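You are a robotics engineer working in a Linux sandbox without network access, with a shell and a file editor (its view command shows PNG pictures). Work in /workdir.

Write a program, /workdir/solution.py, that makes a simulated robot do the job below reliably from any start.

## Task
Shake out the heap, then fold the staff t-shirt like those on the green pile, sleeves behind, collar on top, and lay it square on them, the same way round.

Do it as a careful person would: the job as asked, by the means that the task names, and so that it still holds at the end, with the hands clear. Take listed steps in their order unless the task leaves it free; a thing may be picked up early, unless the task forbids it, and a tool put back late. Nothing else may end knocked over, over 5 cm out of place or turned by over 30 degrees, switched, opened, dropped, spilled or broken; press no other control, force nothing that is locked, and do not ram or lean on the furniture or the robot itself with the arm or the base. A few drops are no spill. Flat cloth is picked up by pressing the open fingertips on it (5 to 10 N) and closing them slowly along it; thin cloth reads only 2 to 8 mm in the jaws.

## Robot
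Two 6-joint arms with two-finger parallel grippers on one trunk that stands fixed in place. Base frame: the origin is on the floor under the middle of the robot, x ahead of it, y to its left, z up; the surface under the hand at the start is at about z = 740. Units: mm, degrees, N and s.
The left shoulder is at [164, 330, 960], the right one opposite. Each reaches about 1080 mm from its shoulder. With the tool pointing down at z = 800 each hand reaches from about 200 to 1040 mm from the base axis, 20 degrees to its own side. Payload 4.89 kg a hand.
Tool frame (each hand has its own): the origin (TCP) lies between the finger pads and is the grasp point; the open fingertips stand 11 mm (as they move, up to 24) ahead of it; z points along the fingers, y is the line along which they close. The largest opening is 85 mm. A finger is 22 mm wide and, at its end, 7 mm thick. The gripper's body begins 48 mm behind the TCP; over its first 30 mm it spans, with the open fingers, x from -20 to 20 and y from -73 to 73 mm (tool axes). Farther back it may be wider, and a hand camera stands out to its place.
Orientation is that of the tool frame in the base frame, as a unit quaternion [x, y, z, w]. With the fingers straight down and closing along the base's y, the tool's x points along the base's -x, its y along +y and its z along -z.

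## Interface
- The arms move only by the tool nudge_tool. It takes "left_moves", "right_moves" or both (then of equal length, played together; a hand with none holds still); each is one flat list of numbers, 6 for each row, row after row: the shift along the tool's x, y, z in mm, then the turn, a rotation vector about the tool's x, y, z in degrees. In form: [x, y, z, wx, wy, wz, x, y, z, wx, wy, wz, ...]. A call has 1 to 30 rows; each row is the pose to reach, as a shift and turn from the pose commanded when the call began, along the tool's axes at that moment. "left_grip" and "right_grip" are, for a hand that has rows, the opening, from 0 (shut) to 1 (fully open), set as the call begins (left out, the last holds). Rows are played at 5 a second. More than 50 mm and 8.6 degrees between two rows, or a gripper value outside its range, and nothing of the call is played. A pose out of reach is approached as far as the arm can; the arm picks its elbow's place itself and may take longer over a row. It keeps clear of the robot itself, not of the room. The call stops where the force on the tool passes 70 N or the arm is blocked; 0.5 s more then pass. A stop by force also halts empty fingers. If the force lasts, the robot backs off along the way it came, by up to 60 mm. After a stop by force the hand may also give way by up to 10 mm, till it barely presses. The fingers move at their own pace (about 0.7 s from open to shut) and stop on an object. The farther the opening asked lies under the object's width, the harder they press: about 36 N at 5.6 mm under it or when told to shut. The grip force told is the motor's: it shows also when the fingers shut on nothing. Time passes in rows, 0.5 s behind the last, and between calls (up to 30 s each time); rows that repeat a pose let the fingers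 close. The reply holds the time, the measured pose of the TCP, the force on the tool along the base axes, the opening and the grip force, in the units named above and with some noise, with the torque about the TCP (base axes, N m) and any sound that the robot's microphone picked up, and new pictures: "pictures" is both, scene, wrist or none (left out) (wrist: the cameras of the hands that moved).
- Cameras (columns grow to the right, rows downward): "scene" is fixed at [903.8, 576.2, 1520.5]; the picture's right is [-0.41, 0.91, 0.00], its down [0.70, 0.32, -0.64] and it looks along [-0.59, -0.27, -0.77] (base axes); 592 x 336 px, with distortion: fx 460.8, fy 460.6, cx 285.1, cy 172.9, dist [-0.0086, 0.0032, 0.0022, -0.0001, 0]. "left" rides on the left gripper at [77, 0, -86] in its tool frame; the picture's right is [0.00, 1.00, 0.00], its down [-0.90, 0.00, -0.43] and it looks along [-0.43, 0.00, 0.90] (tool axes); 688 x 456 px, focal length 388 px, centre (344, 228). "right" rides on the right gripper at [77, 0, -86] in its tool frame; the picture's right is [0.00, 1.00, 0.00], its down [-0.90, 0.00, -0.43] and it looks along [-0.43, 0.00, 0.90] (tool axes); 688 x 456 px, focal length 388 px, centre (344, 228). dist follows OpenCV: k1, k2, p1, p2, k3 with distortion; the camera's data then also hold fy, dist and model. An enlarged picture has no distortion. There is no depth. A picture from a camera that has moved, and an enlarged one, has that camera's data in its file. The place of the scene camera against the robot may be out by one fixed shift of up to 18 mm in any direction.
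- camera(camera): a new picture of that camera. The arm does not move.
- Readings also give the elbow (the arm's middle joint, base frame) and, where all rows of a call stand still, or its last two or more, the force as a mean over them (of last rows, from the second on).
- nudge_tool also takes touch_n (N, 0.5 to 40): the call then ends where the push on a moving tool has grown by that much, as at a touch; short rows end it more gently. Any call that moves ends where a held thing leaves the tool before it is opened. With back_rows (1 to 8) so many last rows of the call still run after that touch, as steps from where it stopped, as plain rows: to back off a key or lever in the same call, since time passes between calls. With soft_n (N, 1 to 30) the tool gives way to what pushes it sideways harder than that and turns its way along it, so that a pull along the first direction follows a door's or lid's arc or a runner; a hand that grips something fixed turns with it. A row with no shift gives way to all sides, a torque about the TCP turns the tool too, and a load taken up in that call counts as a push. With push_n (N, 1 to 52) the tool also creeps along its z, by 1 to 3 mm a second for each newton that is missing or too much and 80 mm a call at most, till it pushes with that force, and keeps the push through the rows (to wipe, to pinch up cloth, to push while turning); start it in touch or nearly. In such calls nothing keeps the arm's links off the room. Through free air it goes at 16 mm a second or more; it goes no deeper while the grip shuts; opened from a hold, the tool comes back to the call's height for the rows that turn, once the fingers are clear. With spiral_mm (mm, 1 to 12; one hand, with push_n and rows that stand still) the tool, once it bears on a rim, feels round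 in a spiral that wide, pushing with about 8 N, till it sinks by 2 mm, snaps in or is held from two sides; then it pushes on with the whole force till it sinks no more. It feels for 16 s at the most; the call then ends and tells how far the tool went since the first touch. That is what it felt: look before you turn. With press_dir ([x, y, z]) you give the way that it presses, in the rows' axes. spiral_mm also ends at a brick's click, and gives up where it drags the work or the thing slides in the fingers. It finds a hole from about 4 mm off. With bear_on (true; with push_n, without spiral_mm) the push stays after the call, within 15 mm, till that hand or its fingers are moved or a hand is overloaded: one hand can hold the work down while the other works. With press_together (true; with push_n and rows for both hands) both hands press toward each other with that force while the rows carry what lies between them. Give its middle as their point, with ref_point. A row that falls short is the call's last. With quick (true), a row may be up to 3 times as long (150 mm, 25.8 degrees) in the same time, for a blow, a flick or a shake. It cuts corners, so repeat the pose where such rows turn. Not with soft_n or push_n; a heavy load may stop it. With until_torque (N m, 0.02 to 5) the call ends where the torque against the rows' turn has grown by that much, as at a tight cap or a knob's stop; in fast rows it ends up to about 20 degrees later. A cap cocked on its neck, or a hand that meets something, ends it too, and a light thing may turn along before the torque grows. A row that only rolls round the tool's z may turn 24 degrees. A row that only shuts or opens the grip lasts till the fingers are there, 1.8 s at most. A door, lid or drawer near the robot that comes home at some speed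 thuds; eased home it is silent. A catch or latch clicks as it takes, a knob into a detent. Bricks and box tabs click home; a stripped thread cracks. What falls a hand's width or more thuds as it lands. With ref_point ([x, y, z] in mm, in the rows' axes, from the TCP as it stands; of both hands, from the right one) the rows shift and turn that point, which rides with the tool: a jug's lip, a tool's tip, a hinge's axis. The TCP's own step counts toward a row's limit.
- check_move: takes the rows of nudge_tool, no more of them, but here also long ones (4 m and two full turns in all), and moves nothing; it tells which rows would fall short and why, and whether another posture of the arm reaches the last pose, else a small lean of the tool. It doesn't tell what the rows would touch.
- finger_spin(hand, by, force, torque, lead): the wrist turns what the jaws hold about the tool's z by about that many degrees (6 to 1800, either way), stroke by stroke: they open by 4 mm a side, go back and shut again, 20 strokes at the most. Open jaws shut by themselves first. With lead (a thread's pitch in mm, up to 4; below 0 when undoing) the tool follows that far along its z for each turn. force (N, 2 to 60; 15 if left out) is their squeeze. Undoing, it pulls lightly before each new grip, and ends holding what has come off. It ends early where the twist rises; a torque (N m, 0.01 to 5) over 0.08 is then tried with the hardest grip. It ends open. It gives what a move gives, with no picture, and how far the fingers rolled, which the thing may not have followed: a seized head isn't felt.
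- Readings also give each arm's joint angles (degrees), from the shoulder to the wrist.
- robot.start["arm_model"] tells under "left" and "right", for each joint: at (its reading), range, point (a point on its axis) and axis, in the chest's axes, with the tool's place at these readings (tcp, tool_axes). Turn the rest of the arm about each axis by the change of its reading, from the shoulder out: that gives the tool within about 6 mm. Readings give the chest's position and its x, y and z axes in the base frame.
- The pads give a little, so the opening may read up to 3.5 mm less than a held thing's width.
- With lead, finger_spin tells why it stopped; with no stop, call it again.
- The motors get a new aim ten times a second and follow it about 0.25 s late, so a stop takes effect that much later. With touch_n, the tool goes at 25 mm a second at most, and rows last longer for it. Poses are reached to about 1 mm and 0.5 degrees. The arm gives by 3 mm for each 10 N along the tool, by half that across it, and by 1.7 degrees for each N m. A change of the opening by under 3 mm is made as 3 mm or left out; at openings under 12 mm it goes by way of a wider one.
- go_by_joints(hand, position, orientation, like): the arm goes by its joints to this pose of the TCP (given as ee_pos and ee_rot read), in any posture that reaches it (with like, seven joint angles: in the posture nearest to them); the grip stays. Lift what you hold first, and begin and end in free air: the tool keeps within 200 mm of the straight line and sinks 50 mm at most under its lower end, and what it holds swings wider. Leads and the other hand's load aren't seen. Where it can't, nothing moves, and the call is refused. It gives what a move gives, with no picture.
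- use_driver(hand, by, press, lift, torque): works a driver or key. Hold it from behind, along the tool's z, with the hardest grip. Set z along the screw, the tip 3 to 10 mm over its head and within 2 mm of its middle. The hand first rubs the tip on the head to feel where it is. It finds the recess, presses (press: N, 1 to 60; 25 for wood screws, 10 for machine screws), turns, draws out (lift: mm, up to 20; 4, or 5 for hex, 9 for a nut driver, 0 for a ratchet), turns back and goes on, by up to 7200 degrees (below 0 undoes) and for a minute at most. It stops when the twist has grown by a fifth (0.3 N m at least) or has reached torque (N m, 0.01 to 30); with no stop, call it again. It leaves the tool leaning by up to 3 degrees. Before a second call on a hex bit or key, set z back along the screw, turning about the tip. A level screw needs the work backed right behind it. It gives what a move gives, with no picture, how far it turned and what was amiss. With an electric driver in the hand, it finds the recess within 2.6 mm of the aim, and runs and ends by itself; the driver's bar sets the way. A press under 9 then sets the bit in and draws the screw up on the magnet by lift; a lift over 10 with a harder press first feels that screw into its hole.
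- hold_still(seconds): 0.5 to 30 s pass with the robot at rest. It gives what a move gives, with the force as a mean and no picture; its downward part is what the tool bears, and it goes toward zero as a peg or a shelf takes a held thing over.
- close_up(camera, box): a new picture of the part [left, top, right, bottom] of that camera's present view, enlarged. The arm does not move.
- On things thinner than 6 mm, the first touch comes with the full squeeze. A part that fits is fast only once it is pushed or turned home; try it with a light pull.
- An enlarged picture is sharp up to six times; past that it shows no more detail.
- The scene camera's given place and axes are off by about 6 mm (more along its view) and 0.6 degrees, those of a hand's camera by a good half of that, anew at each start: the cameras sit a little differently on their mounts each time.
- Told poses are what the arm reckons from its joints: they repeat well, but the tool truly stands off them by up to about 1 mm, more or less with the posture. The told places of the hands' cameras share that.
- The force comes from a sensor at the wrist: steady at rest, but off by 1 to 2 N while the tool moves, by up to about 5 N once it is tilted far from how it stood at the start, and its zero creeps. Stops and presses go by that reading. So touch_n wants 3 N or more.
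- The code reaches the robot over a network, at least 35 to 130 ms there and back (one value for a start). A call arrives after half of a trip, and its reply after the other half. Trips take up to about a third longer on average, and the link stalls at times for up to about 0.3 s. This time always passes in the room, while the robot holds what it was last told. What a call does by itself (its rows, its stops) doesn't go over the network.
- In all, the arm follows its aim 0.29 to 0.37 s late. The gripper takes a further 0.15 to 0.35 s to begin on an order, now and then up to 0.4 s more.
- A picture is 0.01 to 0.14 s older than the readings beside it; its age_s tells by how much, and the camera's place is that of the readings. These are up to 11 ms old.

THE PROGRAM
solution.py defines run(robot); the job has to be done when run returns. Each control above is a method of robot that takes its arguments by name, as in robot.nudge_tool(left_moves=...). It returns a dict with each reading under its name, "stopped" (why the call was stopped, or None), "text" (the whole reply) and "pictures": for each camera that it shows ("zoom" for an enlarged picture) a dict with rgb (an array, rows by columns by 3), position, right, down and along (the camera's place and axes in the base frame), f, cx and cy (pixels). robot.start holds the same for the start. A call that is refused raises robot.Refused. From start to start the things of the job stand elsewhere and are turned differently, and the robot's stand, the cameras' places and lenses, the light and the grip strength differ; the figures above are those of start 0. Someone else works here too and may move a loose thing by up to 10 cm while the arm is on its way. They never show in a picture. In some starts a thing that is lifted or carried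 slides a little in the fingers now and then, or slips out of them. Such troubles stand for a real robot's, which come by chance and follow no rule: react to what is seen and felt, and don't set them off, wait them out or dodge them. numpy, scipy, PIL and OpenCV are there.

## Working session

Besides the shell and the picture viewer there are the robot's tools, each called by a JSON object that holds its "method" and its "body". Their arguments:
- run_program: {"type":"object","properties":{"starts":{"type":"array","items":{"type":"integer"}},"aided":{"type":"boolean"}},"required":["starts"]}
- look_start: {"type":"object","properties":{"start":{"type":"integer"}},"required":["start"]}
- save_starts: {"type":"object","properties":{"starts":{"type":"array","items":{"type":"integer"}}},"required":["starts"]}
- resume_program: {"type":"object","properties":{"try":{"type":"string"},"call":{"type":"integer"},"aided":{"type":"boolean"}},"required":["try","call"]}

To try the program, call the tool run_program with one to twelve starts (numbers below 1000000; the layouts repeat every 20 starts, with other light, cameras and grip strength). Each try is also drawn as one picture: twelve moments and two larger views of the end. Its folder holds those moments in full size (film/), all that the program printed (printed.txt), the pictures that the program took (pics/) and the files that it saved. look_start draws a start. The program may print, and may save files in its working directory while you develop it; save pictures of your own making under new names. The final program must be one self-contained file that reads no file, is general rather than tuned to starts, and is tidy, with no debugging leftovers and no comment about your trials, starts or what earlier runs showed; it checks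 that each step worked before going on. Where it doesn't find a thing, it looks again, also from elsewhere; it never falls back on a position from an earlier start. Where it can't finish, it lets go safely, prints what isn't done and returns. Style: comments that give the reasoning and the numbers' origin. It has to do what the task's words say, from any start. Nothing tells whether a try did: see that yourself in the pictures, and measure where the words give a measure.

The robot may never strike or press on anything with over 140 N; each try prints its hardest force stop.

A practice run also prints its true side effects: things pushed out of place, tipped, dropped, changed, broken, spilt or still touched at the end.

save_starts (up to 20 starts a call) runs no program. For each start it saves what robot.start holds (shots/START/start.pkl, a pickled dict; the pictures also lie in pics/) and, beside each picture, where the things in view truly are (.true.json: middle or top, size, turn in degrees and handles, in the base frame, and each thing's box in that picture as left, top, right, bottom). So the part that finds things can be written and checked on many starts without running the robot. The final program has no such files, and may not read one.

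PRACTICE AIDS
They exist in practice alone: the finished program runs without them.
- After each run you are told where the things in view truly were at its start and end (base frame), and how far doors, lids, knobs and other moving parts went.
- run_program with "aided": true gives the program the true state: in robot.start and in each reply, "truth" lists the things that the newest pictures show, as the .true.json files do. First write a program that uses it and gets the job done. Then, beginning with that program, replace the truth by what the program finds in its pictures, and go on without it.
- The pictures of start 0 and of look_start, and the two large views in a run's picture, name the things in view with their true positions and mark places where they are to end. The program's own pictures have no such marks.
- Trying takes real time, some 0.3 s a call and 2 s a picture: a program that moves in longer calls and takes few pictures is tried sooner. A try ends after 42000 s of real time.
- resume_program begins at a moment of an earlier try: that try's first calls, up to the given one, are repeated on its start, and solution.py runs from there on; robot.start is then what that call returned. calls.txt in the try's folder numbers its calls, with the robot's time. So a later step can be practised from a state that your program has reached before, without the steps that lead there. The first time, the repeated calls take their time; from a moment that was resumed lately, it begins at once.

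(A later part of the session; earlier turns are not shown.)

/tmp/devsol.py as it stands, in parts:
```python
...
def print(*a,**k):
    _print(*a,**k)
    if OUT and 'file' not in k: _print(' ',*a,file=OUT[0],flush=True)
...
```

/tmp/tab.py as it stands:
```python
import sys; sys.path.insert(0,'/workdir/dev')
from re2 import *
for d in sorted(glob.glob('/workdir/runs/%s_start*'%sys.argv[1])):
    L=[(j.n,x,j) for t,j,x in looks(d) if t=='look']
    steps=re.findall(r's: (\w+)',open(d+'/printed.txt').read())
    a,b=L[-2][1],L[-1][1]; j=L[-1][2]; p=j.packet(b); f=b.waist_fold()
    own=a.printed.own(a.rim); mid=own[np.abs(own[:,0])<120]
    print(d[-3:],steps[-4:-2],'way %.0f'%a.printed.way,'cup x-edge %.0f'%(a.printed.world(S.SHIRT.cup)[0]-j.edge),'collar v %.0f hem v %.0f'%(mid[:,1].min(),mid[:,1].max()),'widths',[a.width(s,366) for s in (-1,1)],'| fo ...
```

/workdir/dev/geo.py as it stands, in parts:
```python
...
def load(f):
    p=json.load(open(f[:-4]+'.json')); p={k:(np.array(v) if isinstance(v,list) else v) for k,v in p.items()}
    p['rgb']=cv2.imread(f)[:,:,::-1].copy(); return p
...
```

{"method": "run_program", "body": {"starts": [500,503,505,506,507,508,512,513,514,515,517,519]}}

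```text
start 500: the program ran to its end; ended at 295 s after 134 calls; force stops 0; side effects: none; picture: runs/030_start500/film.png
truly, at the start (base frame, mm): green staff t-shirt middle [607.0, 362.0, 784.0], its own corners (two of the hem, then the upper outer ends) [[513.0, 354.0, 744.0], [618.0, 381.0, 742.0], [527.0, 237.0, 752.0], [538.0, 422.0, 741.0]], the middle of its top edge [716.0, 331.0, 745.0], 12% lying open; folded green t-shirt middle [585.0, -94.0, 769.0], turned -89.0 degrees
truly, at the end (base frame, mm): green staff t-shirt middle [553.0, -101.0, 790.0], its own corners (two of the hem, then the upper outer ends) [[722.0, -49.0, 781.0], [700.0, -112.0, 781.0], [569.0, -43.0, 788.0], [590.0, -142.0, 789.0]], the middle of its top edge [716.0, -101.0, 789.0], 28% lying open
0 s: survey
20 s: shake_out
76 s: shake_out
137 s: shake_out
181 s: lay_by_side
206 s: lay_by_hem
232 s: fold_hem_under
256 s: lay_on_pile
Seen from above, shirt and pile together measure 289 by 360 mm
The shirt lies folded on the pile.

start 503: the program ran to its end; ended at 170 s after 86 calls; force stops 0; side effects: none; picture: runs/030_start503/film.png
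truly, at the start (base frame, mm): green staff t-shirt middle [607.0, 362.0, 784.0], its own corners (two of the hem, then the upper outer ends) [[513.0, 354.0, 744.0], [618.0, 381.0, 742.0], [527.0, 237.0, 752.0], [538.0, 422.0, 741.0]], the middle of its top edge [716.0, 331.0, 745.0], 12% lying open; folded green t-shirt middle [585.0, -94.0, 769.0], turned -89.0 degrees; folded green t-shirt middle [591.0, -102.0, 749.0], turned -91.0 degrees
truly, at the end (base frame, mm): green staff t-shirt middle [572.0, -104.0, 790.0], its own corners (two of the hem, then the upper outer ends) [[712.0, -63.0, 781.0], [710.0, -145.0, 780.0], [619.0, -51.0, 780.0], [630.0, -137.0, 792.0]], the middle of its top edge [754.0, -106.0, 781.0], 29% lying open
0 s: survey
20 s: shake_out
59 s: lay_by_side
83 s: lay_by_hem
108 s: fold_hem_under
131 s: lay_on_pile
Seen from above, shirt and pile together measure 296 by 369 mm
The shirt lies folded on the pile.

start 505: the program ran to its end; ended at 234 s after 112 calls; force stops 0; side effects: none; picture: runs/030_start505/film.png
truly, at the start (base frame, mm): green staff t-shirt middle [624.0, 317.0, 784.0], its own corners (two of the hem, then the upper outer ends) [[717.0, 325.0, 744.0], [613.0, 299.0, 742.0], [704.0, 443.0, 752.0], [692.0, 258.0, 741.0]], the middle of its top edge [514.0, 349.0, 745.0], 12% lying open; folded green t-shirt middle [572.0, -94.0, 769.0], turned -89.0 degrees; folded green t-shirt middle [578.0, -101.0, 749.0], turned -92.0 degrees
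truly, at the end (base frame, mm): green staff t-shirt middle [550.0, -103.0, 790.0], its own corners (two of the hem, then the upper outer ends) [[691.0, -42.0, 784.0], [670.0, -130.0, 781.0], [608.0, -56.0, 780.0], [590.0, -137.0, 798.0]], the middle of its top edge [740.0, -82.0, 781.0], 29% lying open
0 s: survey
19 s: shake_out
82 s: shake_out
126 s: lay_by_side
149 s: lay_by_hem
175 s: fold_hem_under
195 s: lay_on_pile
Seen from above, shirt and pile together measure 299 by 374 mm
The shirt lies folded on the pile.

start 506: the program ran to its end; ended at 177 s after 86 calls; force stops 0; side effects: none; picture: runs/030_start506/film.png
truly, at the start (base frame, mm): green staff t-shirt middle [707.0, 362.0, 784.0], its own corners (two of the hem, then the upper outer ends) [[613.0, 354.0, 744.0], [718.0, 381.0, 742.0], [627.0, 237.0, 752.0], [638.0, 422.0, 741.0]], the middle of its top edge [816.0, 331.0, 745.0], 12% lying open; folded green t-shirt middle [685.0, -125.0, 769.0], turned -90.0 degrees
truly, at the end (base frame, mm): green staff t-shirt middle [677.0, -126.0, 791.0], its own corners (two of the hem, then the upper outer ends) [[817.0, -74.0, 790.0], [798.0, -172.0, 782.0], [727.0, -81.0, 780.0], [738.0, -157.0, 792.0]], the middle of its top edge [860.0, -128.0, 781.0], 29% lying open
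0 s: survey
20 s: shake_out
63 s: lay_by_side
87 s: lay_by_hem
112 s: fold_hem_under
136 s: lay_on_pile
Seen from above, shirt and pile together measure 294 by 373 mm
The shirt lies folded on the pile.

start 507: the program ran to its end; ended at 181 s after 92 calls; force stops 0; side effects: none; picture: runs/030_start507/film.png
truly, at the start (base frame, mm): green staff t-shirt middle [524.0, 217.0, 784.0], its own corners (two of the hem, then the upper outer ends) [[617.0, 225.0, 744.0], [513.0, 199.0, 742.0], [604.0, 343.0, 752.0], [592.0, 158.0, 741.0]], the middle of its top edge [414.0, 249.0, 745.0], 12% lying open; folded green t-shirt middle [491.0, -224.0, 769.0], turned -88.0 degrees; folded green t-shirt middle [497.0, -230.0, 749.0], turned -91.0 degrees; laundry tub middle [840.0, -228.0, 790.0], turned -90.0 degrees
truly, at the end (base frame, mm): green staff t-shirt middle [469.0, -230.0, 791.0], its own corners (two of the hem, then the upper outer ends) [[635.0, -183.0, 781.0], [594.0, -255.0, 781.0], [512.0, -181.0, 780.0], [523.0, -279.0, 792.0]], the middle of its top edge [649.0, -220.0, 781.0], 28% lying open
0 s: survey
19 s: shake_out
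77 s: lay_by_side
100 s: lay_by_hem
124 s: fold_hem_under
145 s: lay_on_pile
Seen from above, shirt and pile together measure 288 by 357 mm
The shirt lies folded on the pile.

start 508: the program ran to its end; ended at 264 s after 134 calls; force stops 0; side effects: none; picture: runs/030_start508/film.png
truly, at the start (base frame, mm): green staff t-shirt middle [624.0, 267.0, 784.0], its own corners (two of the hem, then the upper outer ends) [[717.0, 275.0, 744.0], [613.0, 249.0, 742.0], [704.0, 393.0, 752.0], [692.0, 208.0, 741.0]], the middle of its top edge [514.0, 299.0, 745.0], 12% lying open; folded green t-shirt middle [592.0, -142.0, 769.0], turned -90.0 degrees; folded green t-shirt middle [598.0, -151.0, 749.0], turned -93.0 degrees
truly, at the end (base frame, mm): green staff t-shirt middle [571.0, -150.0, 790.0], its own corners (two of the hem, then the upper outer ends) [[734.0, -93.0, 781.0], [701.0, -174.0, 781.0], [622.0, -103.0, 780.0], [614.0, -213.0, 788.0]], the middle of its top edge [748.0, -132.0, 781.0], 28% lying open
0 s: survey
19 s: shake_out
60 s: lay_by_side
82 s: fold_hem_under
104 s: shake_out
142 s: shake_out
181 s: lay_by_side
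206 s: fold_hem_under
227 s: lay_on_pile
Seen from above, shirt and pile together measure 290 by 355 mm
The shirt lies folded on the pile.

start 512: the program ran to its end; ended at 187 s after 84 calls; force stops 0; side effects: none; picture: runs/030_start512/film.png
truly, at the start (base frame, mm): green staff t-shirt middle [607.0, 362.0, 784.0], its own corners (two of the hem, then the upper outer ends) [[513.0, 354.0, 744.0], [618.0, 381.0, 742.0], [527.0, 237.0, 752.0], [538.0, 422.0, 741.0]], the middle of its top edge [716.0, 331.0, 745.0], 12% lying open; folded green t-shirt middle [585.0, -107.0, 769.0], turned -88.0 degrees; folded green t-shirt middle [591.0, -114.0, 749.0], turned -91.0 degrees
truly, at the end (base frame, mm): green staff t-shirt middle [561.0, -114.0, 791.0], its own corners (two of the hem, then the upper outer ends) [[712.0, -74.0, 781.0], [715.0, -155.0, 781.0], [588.0, -46.0, 781.0], [633.0, -150.0, 791.0]], the middle of its top edge [739.0, -125.0, 781.0], 28% lying open
0 s: survey
24 s: shake_out
102 s: lay_by_side
128 s: fold_hem_under
149 s: lay_on_pile
Seen from above, shirt and pile together measure 287 by 347 mm
The shirt lies folded on the pile.

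start 513: the program ran to its end; ended at 506 s after 239 calls; force stops 0; side effects: none; picture: runs/030_start513/film.png
truly, at the start (base frame, mm): green staff t-shirt middle [707.0, 362.0, 784.0], its own corners (two of the hem, then the upper outer ends) [[613.0, 354.0, 744.0], [718.0, 381.0, 742.0], [627.0, 237.0, 752.0], [638.0, 422.0, 741.0]], the middle of its top edge [816.0, 331.0, 745.0], 12% lying open; folded green t-shirt middle [675.0, -89.0, 769.0], turned -89.0 degrees; folded green t-shirt middle [682.0, -96.0, 749.0], turned -91.0 degrees
truly, at the end (base frame, mm): green staff t-shirt middle [660.0, -85.0, 792.0], its own corners (two of the hem, then the upper outer ends) [[813.0, 8.0, 785.0], [803.0, -149.0, 781.0], [684.0, -39.0, 787.0], [711.0, -84.0, 790.0]], the middle of its top edge [831.0, -75.0, 783.0], 28% lying open
0 s: survey
20 s: shake_out
78 s: shake_out
122 s: lay_by_side
146 s: lay_by_hem
169 s: shake_out
242 s: lay_by_side
266 s: lay_by_side
291 s: shake_out
333 s: shake_out
373 s: lay_by_side
397 s: lay_by_side
420 s: lay_by_hem
444 s: fold_hem_under
466 s: lay_on_pile
Seen from above, shirt and pile together measure 307 by 350 mm
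The shirt lies folded on the pile.

start 514: the program ran to its end; ended at 318 s after 148 calls; force stops 0; side effects: none; picture: runs/030_start514/film.png
truly, at the start (base frame, mm): green staff t-shirt middle [607.0, 362.0, 784.0], its own corners (two of the hem, then the upper outer ends) [[513.0, 354.0, 744.0], [618.0, 381.0, 742.0], [527.0, 237.0, 752.0], [538.0, 422.0, 741.0]], the middle of its top edge [716.0, 331.0, 745.0], 12% lying open; folded green t-shirt middle [578.0, 34.0, 769.0], turned -89.0 degrees; folded green t-shirt middle [584.0, 27.0, 749.0], turned -92.0 degrees
truly, at the end (base frame, mm): green staff t-shirt middle [561.0, 33.0, 791.0], its own corners (two of the hem, then the upper outer ends) [[710.0, 78.0, 784.0], [708.0, -15.0, 781.0], [608.0, 103.0, 782.0], [622.0, 18.0, 794.0]], the middle of its top edge [741.0, 30.0, 781.0], 27% lying open
0 s: survey
20 s: shake_out
Setback: a pinch came up empty
42 s: shake_out
100 s: shake_out
180 s: lay_by_side
204 s: lay_by_side
227 s: lay_by_hem
251 s: fold_hem_under
278 s: lay_on_pile
Seen from above, shirt and pile together measure 290 by 363 mm
The shirt lies folded on the pile.

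start 515: the program ran to its end; ended at 304 s after 142 calls; force stops 0; side effects: none; picture: runs/030_start515/film.png
truly, at the start (base frame, mm): green staff t-shirt middle [523.0, 317.0, 784.0], its own corners (two of the hem, then the upper outer ends) [[617.0, 326.0, 744.0], [513.0, 299.0, 742.0], [604.0, 443.0, 752.0], [592.0, 258.0, 741.0]], the middle of its top edge [414.0, 349.0, 745.0], 12% lying open; folded green t-shirt middle [480.0, -130.0, 769.0], turned -87.0 degrees; laundry tub middle [820.0, -120.0, 790.0], turned -90.0 degrees
truly, at the end (base frame, mm): green staff t-shirt middle [460.0, -142.0, 791.0], its own corners (two of the hem, then the upper outer ends) [[606.0, -116.0, 781.0], [609.0, -181.0, 781.0], [489.0, -87.0, 780.0], [513.0, -165.0, 795.0]], the middle of its top edge [641.0, -137.0, 781.0], 29% lying open
0 s: survey
19 s: shake_out
59 s: shake_out
101 s: shake_out
148 s: shake_out
190 s: lay_by_side
214 s: lay_by_hem
239 s: fold_hem_under
266 s: lay_on_pile
Seen from above, shirt and pile together measure 291 by 358 mm
The shirt lies folded on the pile.

start 517: the program ran to its end; ended at 257 s after 121 calls; force stops 0; side effects: none; picture: runs/030_start517/film.png
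truly, at the start (base frame, mm): green staff t-shirt middle [607.0, 362.0, 784.0], its own corners (two of the hem, then the upper outer ends) [[513.0, 354.0, 744.0], [618.0, 381.0, 742.0], [527.0, 237.0, 752.0], [538.0, 422.0, 741.0]], the middle of its top edge [716.0, 331.0, 745.0], 12% lying open; folded green t-shirt middle [579.0, -103.0, 769.0], turned -86.0 degrees; folded green t-shirt middle [584.0, -108.0, 749.0], turned -89.0 degrees
truly, at the end (base frame, mm): green staff t-shirt middle [568.0, -106.0, 791.0], its own corners (two of the hem, then the upper outer ends) [[700.0, -49.0, 790.0], [703.0, -131.0, 781.0], [633.0, -51.0, 780.0], [610.0, -162.0, 788.0]], the middle of its top edge [765.0, -75.0, 786.0], 30% lying open
0 s: survey
23 s: shake_out
Setback: the cloth slipped out
41 s: shake_out
104 s: shake_out
144 s: lay_by_side
170 s: lay_by_hem
196 s: fold_hem_under
220 s: lay_on_pile
Seen from above, shirt and pile together measure 283 by 376 mm
The shirt lies folded on the pile.

start 519: the program ran to its end; ended at 169 s after 86 calls; force stops 0; side effects: none; picture: runs/030_start519/film.png
truly, at the start (base frame, mm): green staff t-shirt middle [557.0, 312.0, 784.0], its own corners (two of the hem, then the upper outer ends) [[463.0, 304.0, 744.0], [568.0, 331.0, 742.0], [476.0, 187.0, 752.0], [488.0, 372.0, 741.0]], the middle of its top edge [666.0, 281.0, 745.0], 12% lying open; folded green t-shirt middle [527.0, -170.0, 769.0], turned -89.0 degrees; folded green t-shirt middle [533.0, -178.0, 749.0], turned -92.0 degrees
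truly, at the end (base frame, mm): green staff t-shirt middle [511.0, -183.0, 790.0], its own corners (two of the hem, then the upper outer ends) [[671.0, -140.0, 780.0], [660.0, -214.0, 781.0], [559.0, -127.0, 780.0], [554.0, -210.0, 793.0]], the middle of its top edge [684.0, -170.0, 792.0], 28% lying open
0 s: survey
20 s: shake_out
64 s: lay_by_side
86 s: lay_by_hem
110 s: fold_hem_under
132 s: lay_on_pile
Seen from above, shirt and pile together measure 288 by 354 mm
The shirt lies folded on the pile.
```

```bash
cd /workdir/dev; python fin2.py 030; cp /tmp/m.png /tmp/m30.png
```

```text
500 -142..141(283) -145..142(287) -146..140(286) -145..140(284) -149..140(289) v 10..367 rect [289. 358.] ang 1.0 cup [ -4. 240.] -0.9 pile [585. -95.] -179.1
503 -153..141(294) -154..139(294) -154..138(292) -151..139(290) -149..135(283) v -12..356 rect [295. 368.] ang 0.6 cup [-13. 217.] 0.1 pile [587. -99.] -179.4
505 -151..142(292) -151..144(295) -155..143(298) -154..142(296) -147..141(288) v -14..360 rect [299. 374.] ang 0.8 cup [ -5. 219.] 1.5 pile [574. -96.] -179.3
506 -144..147(291) -143..148(290) -142..142(284) -140..139(280) -128..133(261) v -20..352 rect [294. 373.] ang -1.1 cup [ -2. 210.] 0.6 pile [ 685. -126.] -180.7
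507 -145..139(284) -148..138(286) -146..138(284) -141..140(281) -131..141(272) v 0..357 rect [288. 357.] ang -0.5 cup [  4. 230.] -0.1 pile [ 491. -224.] -178.6
508 -145..139(284) -149..142(290) -150..140(290) -149..139(288) -143..138(281) v 1..355 rect [290. 356.] ang 1.0 cup [  8. 224.] 0.6 pile [ 591. -142.] 179.0
512 -146..135(282) -147..137(284) -147..135(282) -144..136(280) -145..136(281) v 8..355 rect [287. 346.] ang -0.4 cup [-11. 229.] -0.3 pile [ 583. -109.] -178.8
513 -140..164(304) -144..158(301) -136..156(292) -131..149(280) -131..138(268) v 3..353 rect [307. 350.] ang 0.2 cup [-23. 215.] 3.7 pile [676. -90.] -179.2
514 -141..143(284) -143..138(280) -143..139(282) -143..143(286) -139..142(282) v -5..356 rect [289. 361.] ang -0.1 cup [-14. 225.] 0.8 pile [579.  33.] -179.1
515 -154..136(290) -154..135(289) -151..136(287) -148..136(284) -147..139(286) v 1..360 rect [291. 359.] ang -0.6 cup [ -5. 230.] -1.1 pile [ 479. -131.] -177.6
517 -139..142(281) -142..141(282) -141..139(280) -136..139(274) -129..137(266) v -24..353 rect [284. 377.] ang 1.1 cup [ -0. 217.] 2.9 pile [ 579. -103.] -176.6
519 -151..135(286) -150..136(286) -152..130(282) -150..132(282) -149..131(280) v -0..352 rect [287. 353.] ang 0.7 cup [-10. 224.] 1.6 pile [ 527. -173.] -179.7
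```

View /tmp/m30.png

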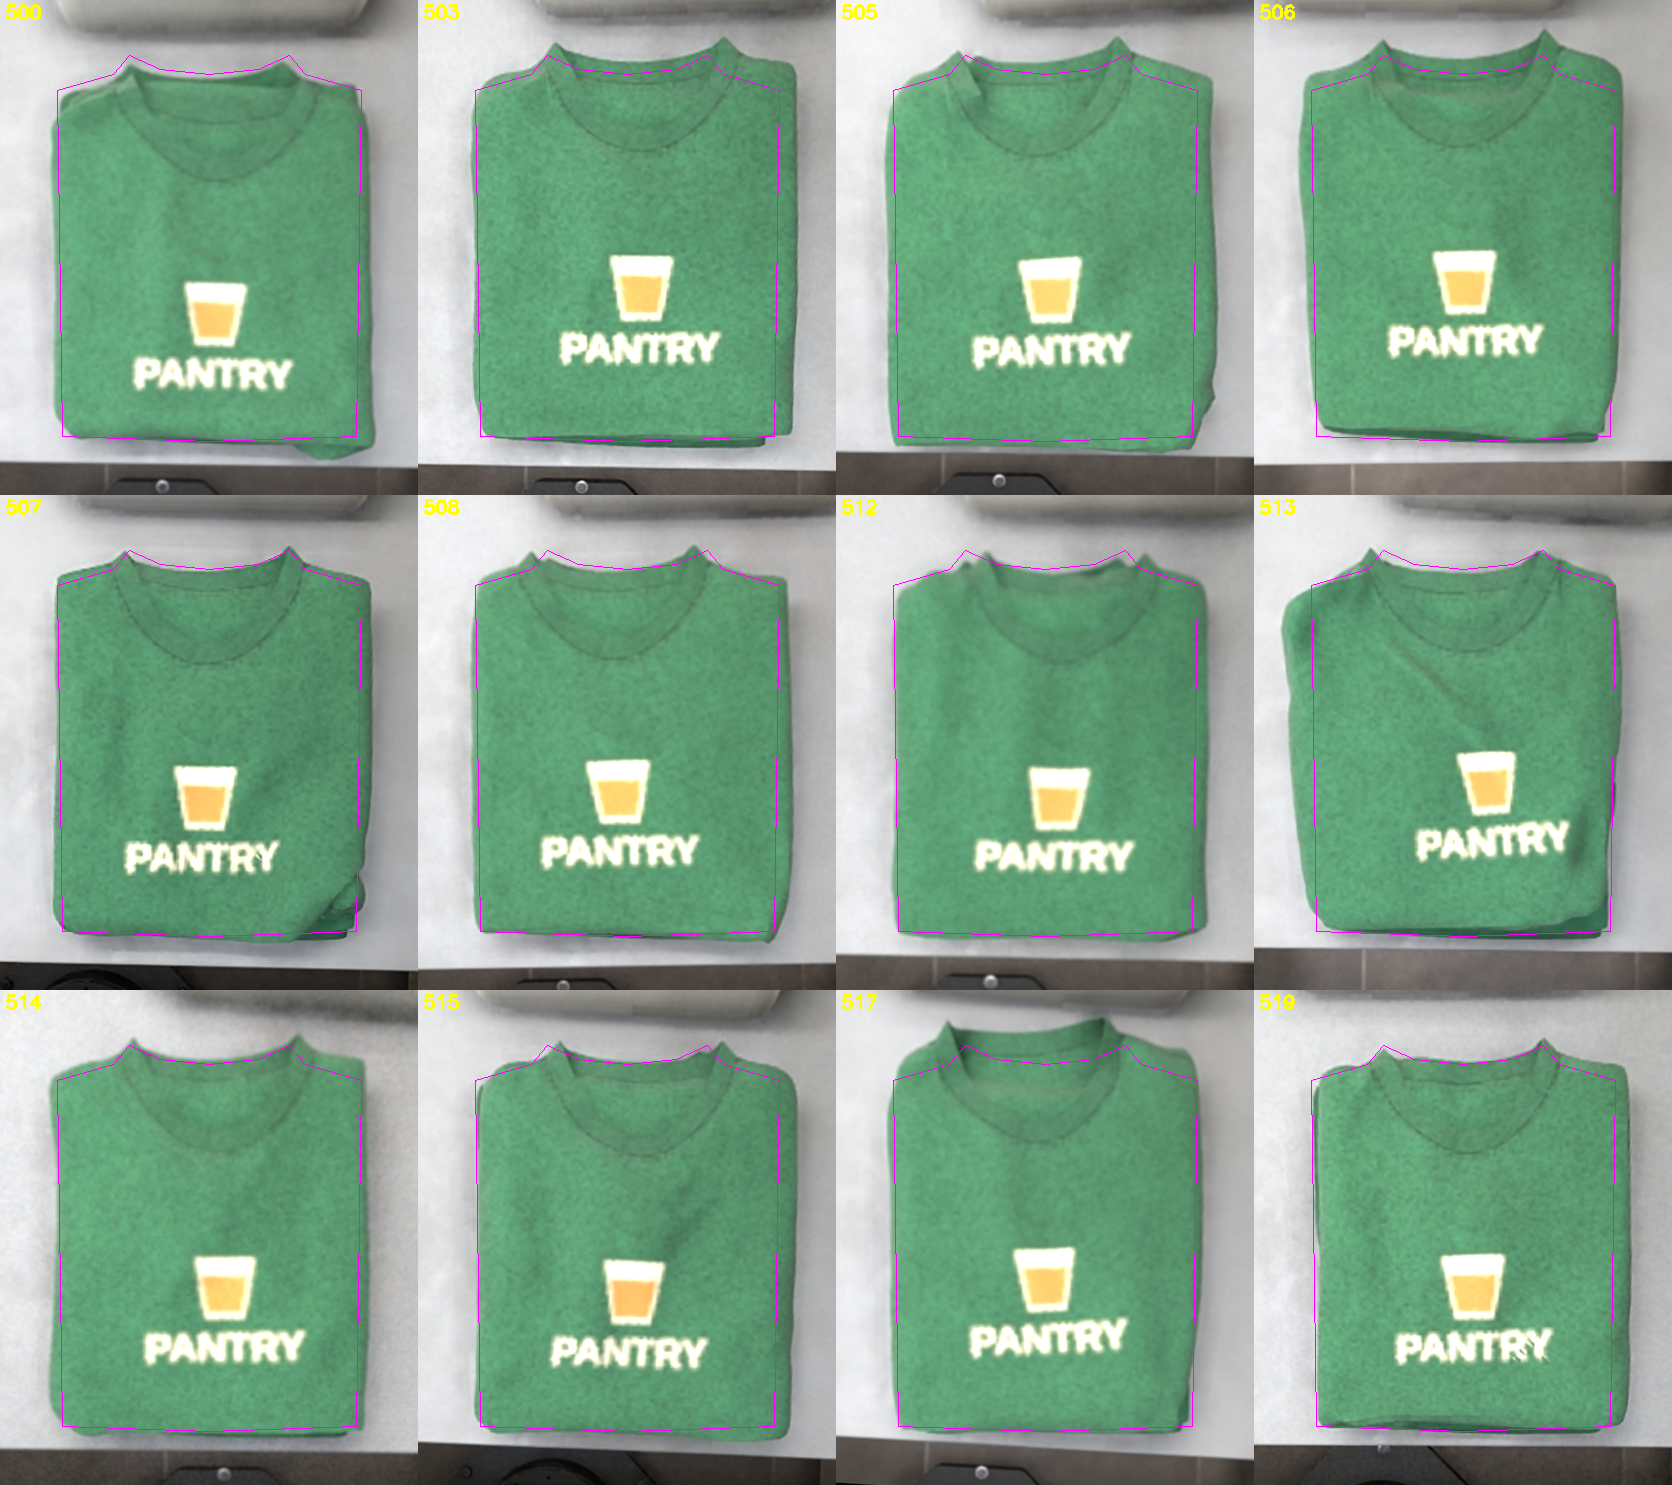

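```bash
cd /workdir; python - <<'E'
import json,glob
for s in (0,6,14):
    f=sorted(glob.glob(f'shots/{s}/pics/*scene*.true.json'))[0]
    print(json.dumps(json.load(open(f)))[:1800]); print()
E
cd dev; timeout 500 python /tmp/tab.py 030
```

```text
{"time_s": 0.0, "things": [{"name": "green staff t-shirt", "centre": [607.0, 362.0, 784.0], "corners": [[716.0, 291.0, 750.0], [670.0, 438.0, 801.0], [516.0, 433.0, 743.0], [541.0, 217.0, 747.0]], "top_z": 884.0, "own_corners": [[513.0, 354.0, 744.0], [618.0, 381.0, 742.0], [527.0, 237.0, 752.0], [538.0, 422.0, 741.0]], "lies_open": 0.12, "neck": [716.0, 331.0, 745.0], "box": [178, 239, 314, 349]}, {"name": "folded green t-shirt", "centre": [585.0, -94.0, 769.0], "size": [286.0, 372.0, 20.0], "yaw": -89.0, "tilt": 0, "foot_top_z": [760.0, 779.0], "box": [-26, 126, 160, 288]}, {"name": "folded green t-shirt", "centre": [591.0, -102.0, 749.0], "size": [286.0, 372.0, 20.0], "yaw": -91.0, "tilt": 0, "foot_top_z": [736.0, 762.0], "box": [17, 164, 162, 289]}]}

{"time_s": 0.0, "things": [{"name": "green staff t-shirt", "centre": [707.0, 362.0, 784.0], "corners": [[816.0, 291.0, 750.0], [770.0, 438.0, 801.0], [616.0, 433.0, 743.0], [641.0, 217.0, 747.0]], "top_z": 884.0, "own_corners": [[613.0, 354.0, 744.0], [718.0, 381.0, 742.0], [627.0, 237.0, 752.0], [638.0, 422.0, 741.0]], "lies_open": 0.12, "neck": [816.0, 331.0, 745.0], "box": [167, 192, 301, 309]}, {"name": "folded green t-shirt", "centre": [685.0, -125.0, 769.0], "size": [286.0, 372.0, 20.0], "yaw": -90.0, "tilt": 0, "foot_top_z": [760.0, 779.0], "box": [354, 141, 545, 279]}]}

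{"time_s": 0.0, "things": [{"name": "green staff t-shirt", "centre": [607.0, 362.0, 784.0], "corners": [[716.0, 291.0, 750.0], [670.0, 438.0, 801.0], [516.0, 433.0, 743.0], [541.0, 217.0, 747.0]], "top_z": 884.0, "own_corners": [[513.0, 354.0, 744.0], [618.0, 381.0, 742.0], [527.0, 237.0, 752.0], [538.0, 422.0, 741.0]], "lies_open": 0.12, "neck": [716.0, 331.0, 745.0], "box": [174, 240, 326, 349]}, {"name": "folded green t-shirt", "centre": [578.0, 34.0, 769.0], "size": [286.0, 372.0, 20.0], "yaw": -89.0, "tilt": 0, "foot_top_z": [760.0, 779.0], "box": [48, 150, 255, 275]}, {"name": "folded green t-shirt", "centre": [584.0, 27.0, 749.0], "size": [286.0, 372.0, 20.0], "yaw": -92.0, "tilt": 0, "foot_top_z": [736.0, 762.0], "box": [52, 197, 255, 281]}]}

500 ['lay_by_side', 'lay_by_hem'] way 1 cup x-edge 98 collar v 708 hem v 712 widths [np.float64(214.0), np.float64(230.0)] | fold 340 skew 0.3 L 356 neck x-edge 34
503 ['lay_by_side', 'lay_by_hem'] way 8 cup x-edge 133 collar v 672 hem v 689 widths [np.float64(234.0), np.float64(240.0)] | fold 359 skew -0.3 L 367 neck x-edge 31
505 ['lay_by_side', 'lay_by_hem'] way -2 cup x-edge 105 collar v 668 hem v 672 widths [np.float64(232.0), np.float64(240.0)] | fold 359 skew -0.3 L 371 neck x-edge 16
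506 ['lay_by_side', 'lay_by_hem'] way -1 cup x-edge 88 collar v 592 hem v 626 widths [np.float64(216.0), np.float64(234.0)] | fold 356 skew 0.5 L 358 neck x-edge 4
507 ['lay_by_side', 'lay_by_hem'] way 3 cup x-edge 124 collar v 626 hem v 654 widths [np.float64(232.0), np.float64(230.0)] | fold 354 skew -1.4 L 364 neck x-edge 30
508 ['shake_out', 'lay_by_side'] way -91 cup x-edge 279 collar v 1 hem v 669 widths [np.float64(242.0), np.float64(222.0)] | fold 348 skew -0.6 L 352 neck x-edge 42
512 ['shake_out', 'lay_by_side'] way -87 cup x-edge 279 collar v 4 hem v 669 widths [np.float64(224.0), np.float64(260.0)] | fold 349 skew 0.4 L 355 neck x-edge 34
513 ['lay_by_side', 'lay_by_hem'] way 5 cup x-edge 14 collar v 658 hem v 672 widths [np.float64(188.0), np.float64(252.0)] | fold 352 skew 0.5 L 357 neck x-edge -36
514 ['lay_by_side', 'lay_by_hem'] way 2 cup x-edge 64 collar v 666 hem v 671 widths [np.float64(214.0), np.float64(240.0)] | fold 361 skew 1.8 L 366 neck x-edge -24
515 ['lay_by_side', 'lay_by_hem'] way 3 cup x-edge 96 collar v 659 hem v 678 widths [np.float64(236.0), np.float64(228.0)] | fold 355 skew 0.3 L 361 neck x-edge 35
517 ['lay_by_side', 'lay_by_hem'] way -1 cup x-edge 106 collar v 654 hem v 658 widths [np.float64(222.0), np.float64(230.0)] | fold 355 skew 0.1 L 361 neck x-edge 30
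519 ['lay_by_side', 'lay_by_hem'] way 3 cup x-edge 109 collar v 662 hem v 667 widths [np.float64(236.0), np.float64(234.0)] | fold 352 skew -1.5 L 358 neck x-edge 34
```

View /workdir/runs/030_start517/film.png

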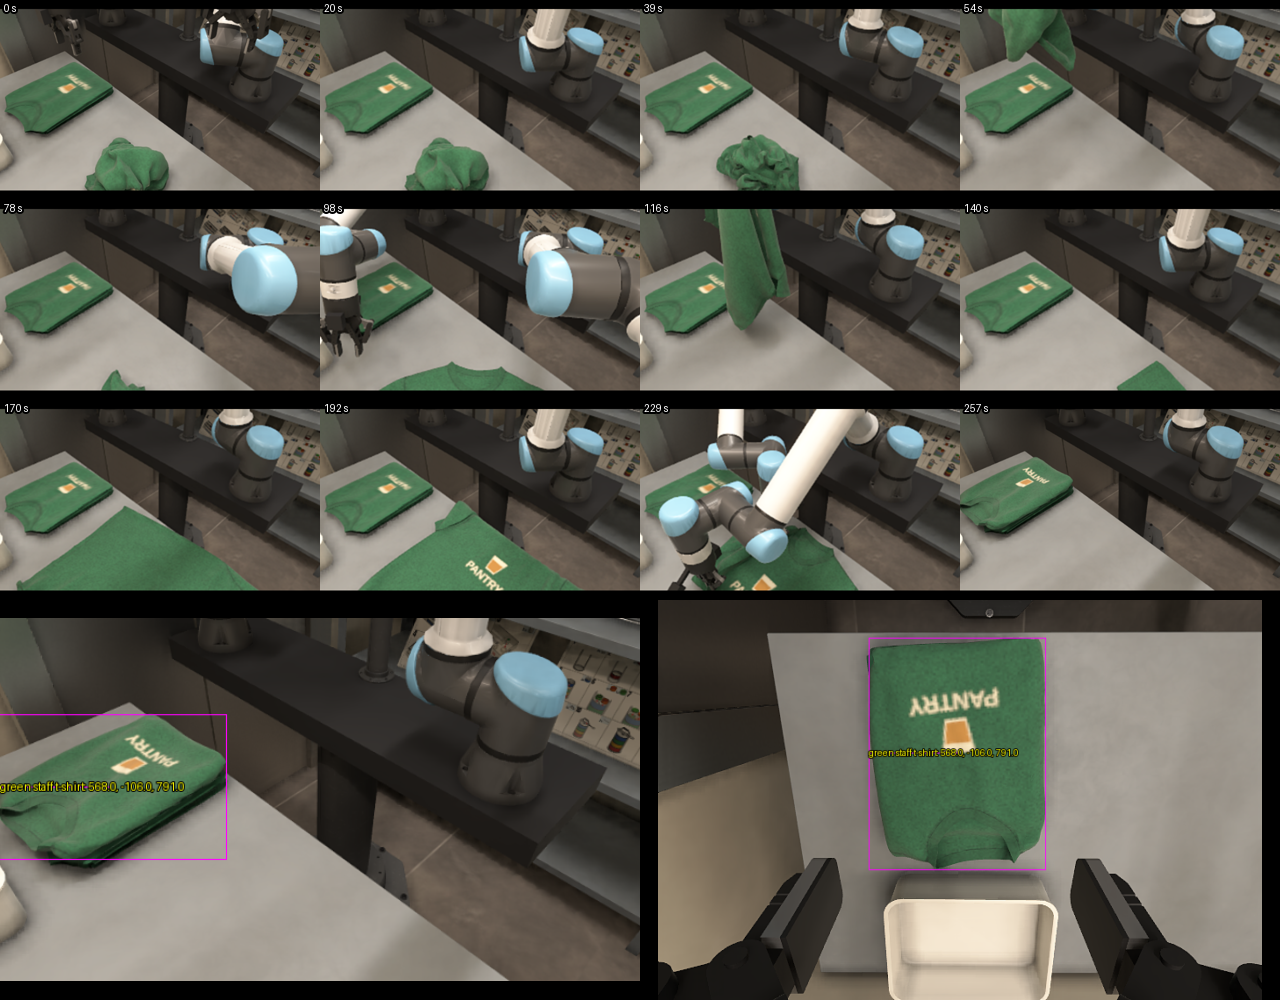

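```bash
cd /workdir/dev; cat sheet2.py; timeout 550 python sheet2.py 030 513:1,2,3,4,5,6,7,8,9,10,11,12,13 508:2,3,4; cp /tmp/m.png /tmp/m513.png
```

```text
from re2 import *
ims=[]
for a in sys.argv[2:]:
    s,_,ks=a.partition(':'); d='/workdir/runs/%s_start%s'%(sys.argv[1],s); L=[(t,j.n,j.pile,x,j) for t,j,x in looks(d) if t=='look']
    for k,(t,n,pile,sh,j) in enumerate(L):
        if ks and str(k) not in ks.split(',') and str(k-len(L)) not in ks.split(','): continue
        if sh is None: continue
        lines=[(pile.world(S.PILE.corners),(255,128,0)),(sh.pose.world(S.SHIRT.corners),(0,0,255))]
        if sh.printed: lines.append((sh.printed.world([(-243,S.FOLDED_LENGTH),(243,S.FOLDED_LENGTH)]),(255,255,0)))
        im=show(S,sh.chart,[],lines,sh.pose.world(sh.matched),box=(j.edge-60,j.edge+620,j.side-100,j.side+900)); im=cv2.resize(im,(490,333),interpolation=cv2.INTER_AREA); cv2.putText(im,f'{s}:{k}',(5,18),0,.6,(0,255,255),2); ims.append(im)
        f=sh.printed and sh.waist_fold(); p=f and j.packet(sh)
        print(s,k,'spread %.2f'%sh.spread,sh.face,'fold',f and np.round(f,1),'packet',p and (sh.printed.own(p[0].neck).round(),round(p[1])))
while len(ims)%4: ims.append(0*ims[0])
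cv2.imwrite('/tmp/m.png',np.vstack([np.hstack(ims[i:i+4]) for i in range(0,len(ims),4)]))
513 1 spread 0.61 None fold None packet None
513 2 spread 0.82 None fold None packet None
513 3 spread 0.85 front fold None packet None
513 4 spread 0.86 front fold None packet None
513 5 spread 0.56 None fold None packet None
513 6 spread 0.96 None fold None packet None
513 7 spread 0.96 None fold None packet None
513 8 spread 0.60 None fold None packet None
513 9 spread 0.68 None fold None packet None
513 10 spread 1.00 back fold None packet None
513 11 spread 0.99 back fold None packet None
513 12 spread 0.93 front fold None packet None
513 13 spread 0.48 None fold [352.3   0.5] packet (array([37., -5.]), 357)
508 2 spread 0.99 front fold None packet None
508 3 spread 0.49 None fold [346.9  -1.8] packet None
508 4 spread 0.68 None fold None packet None
```

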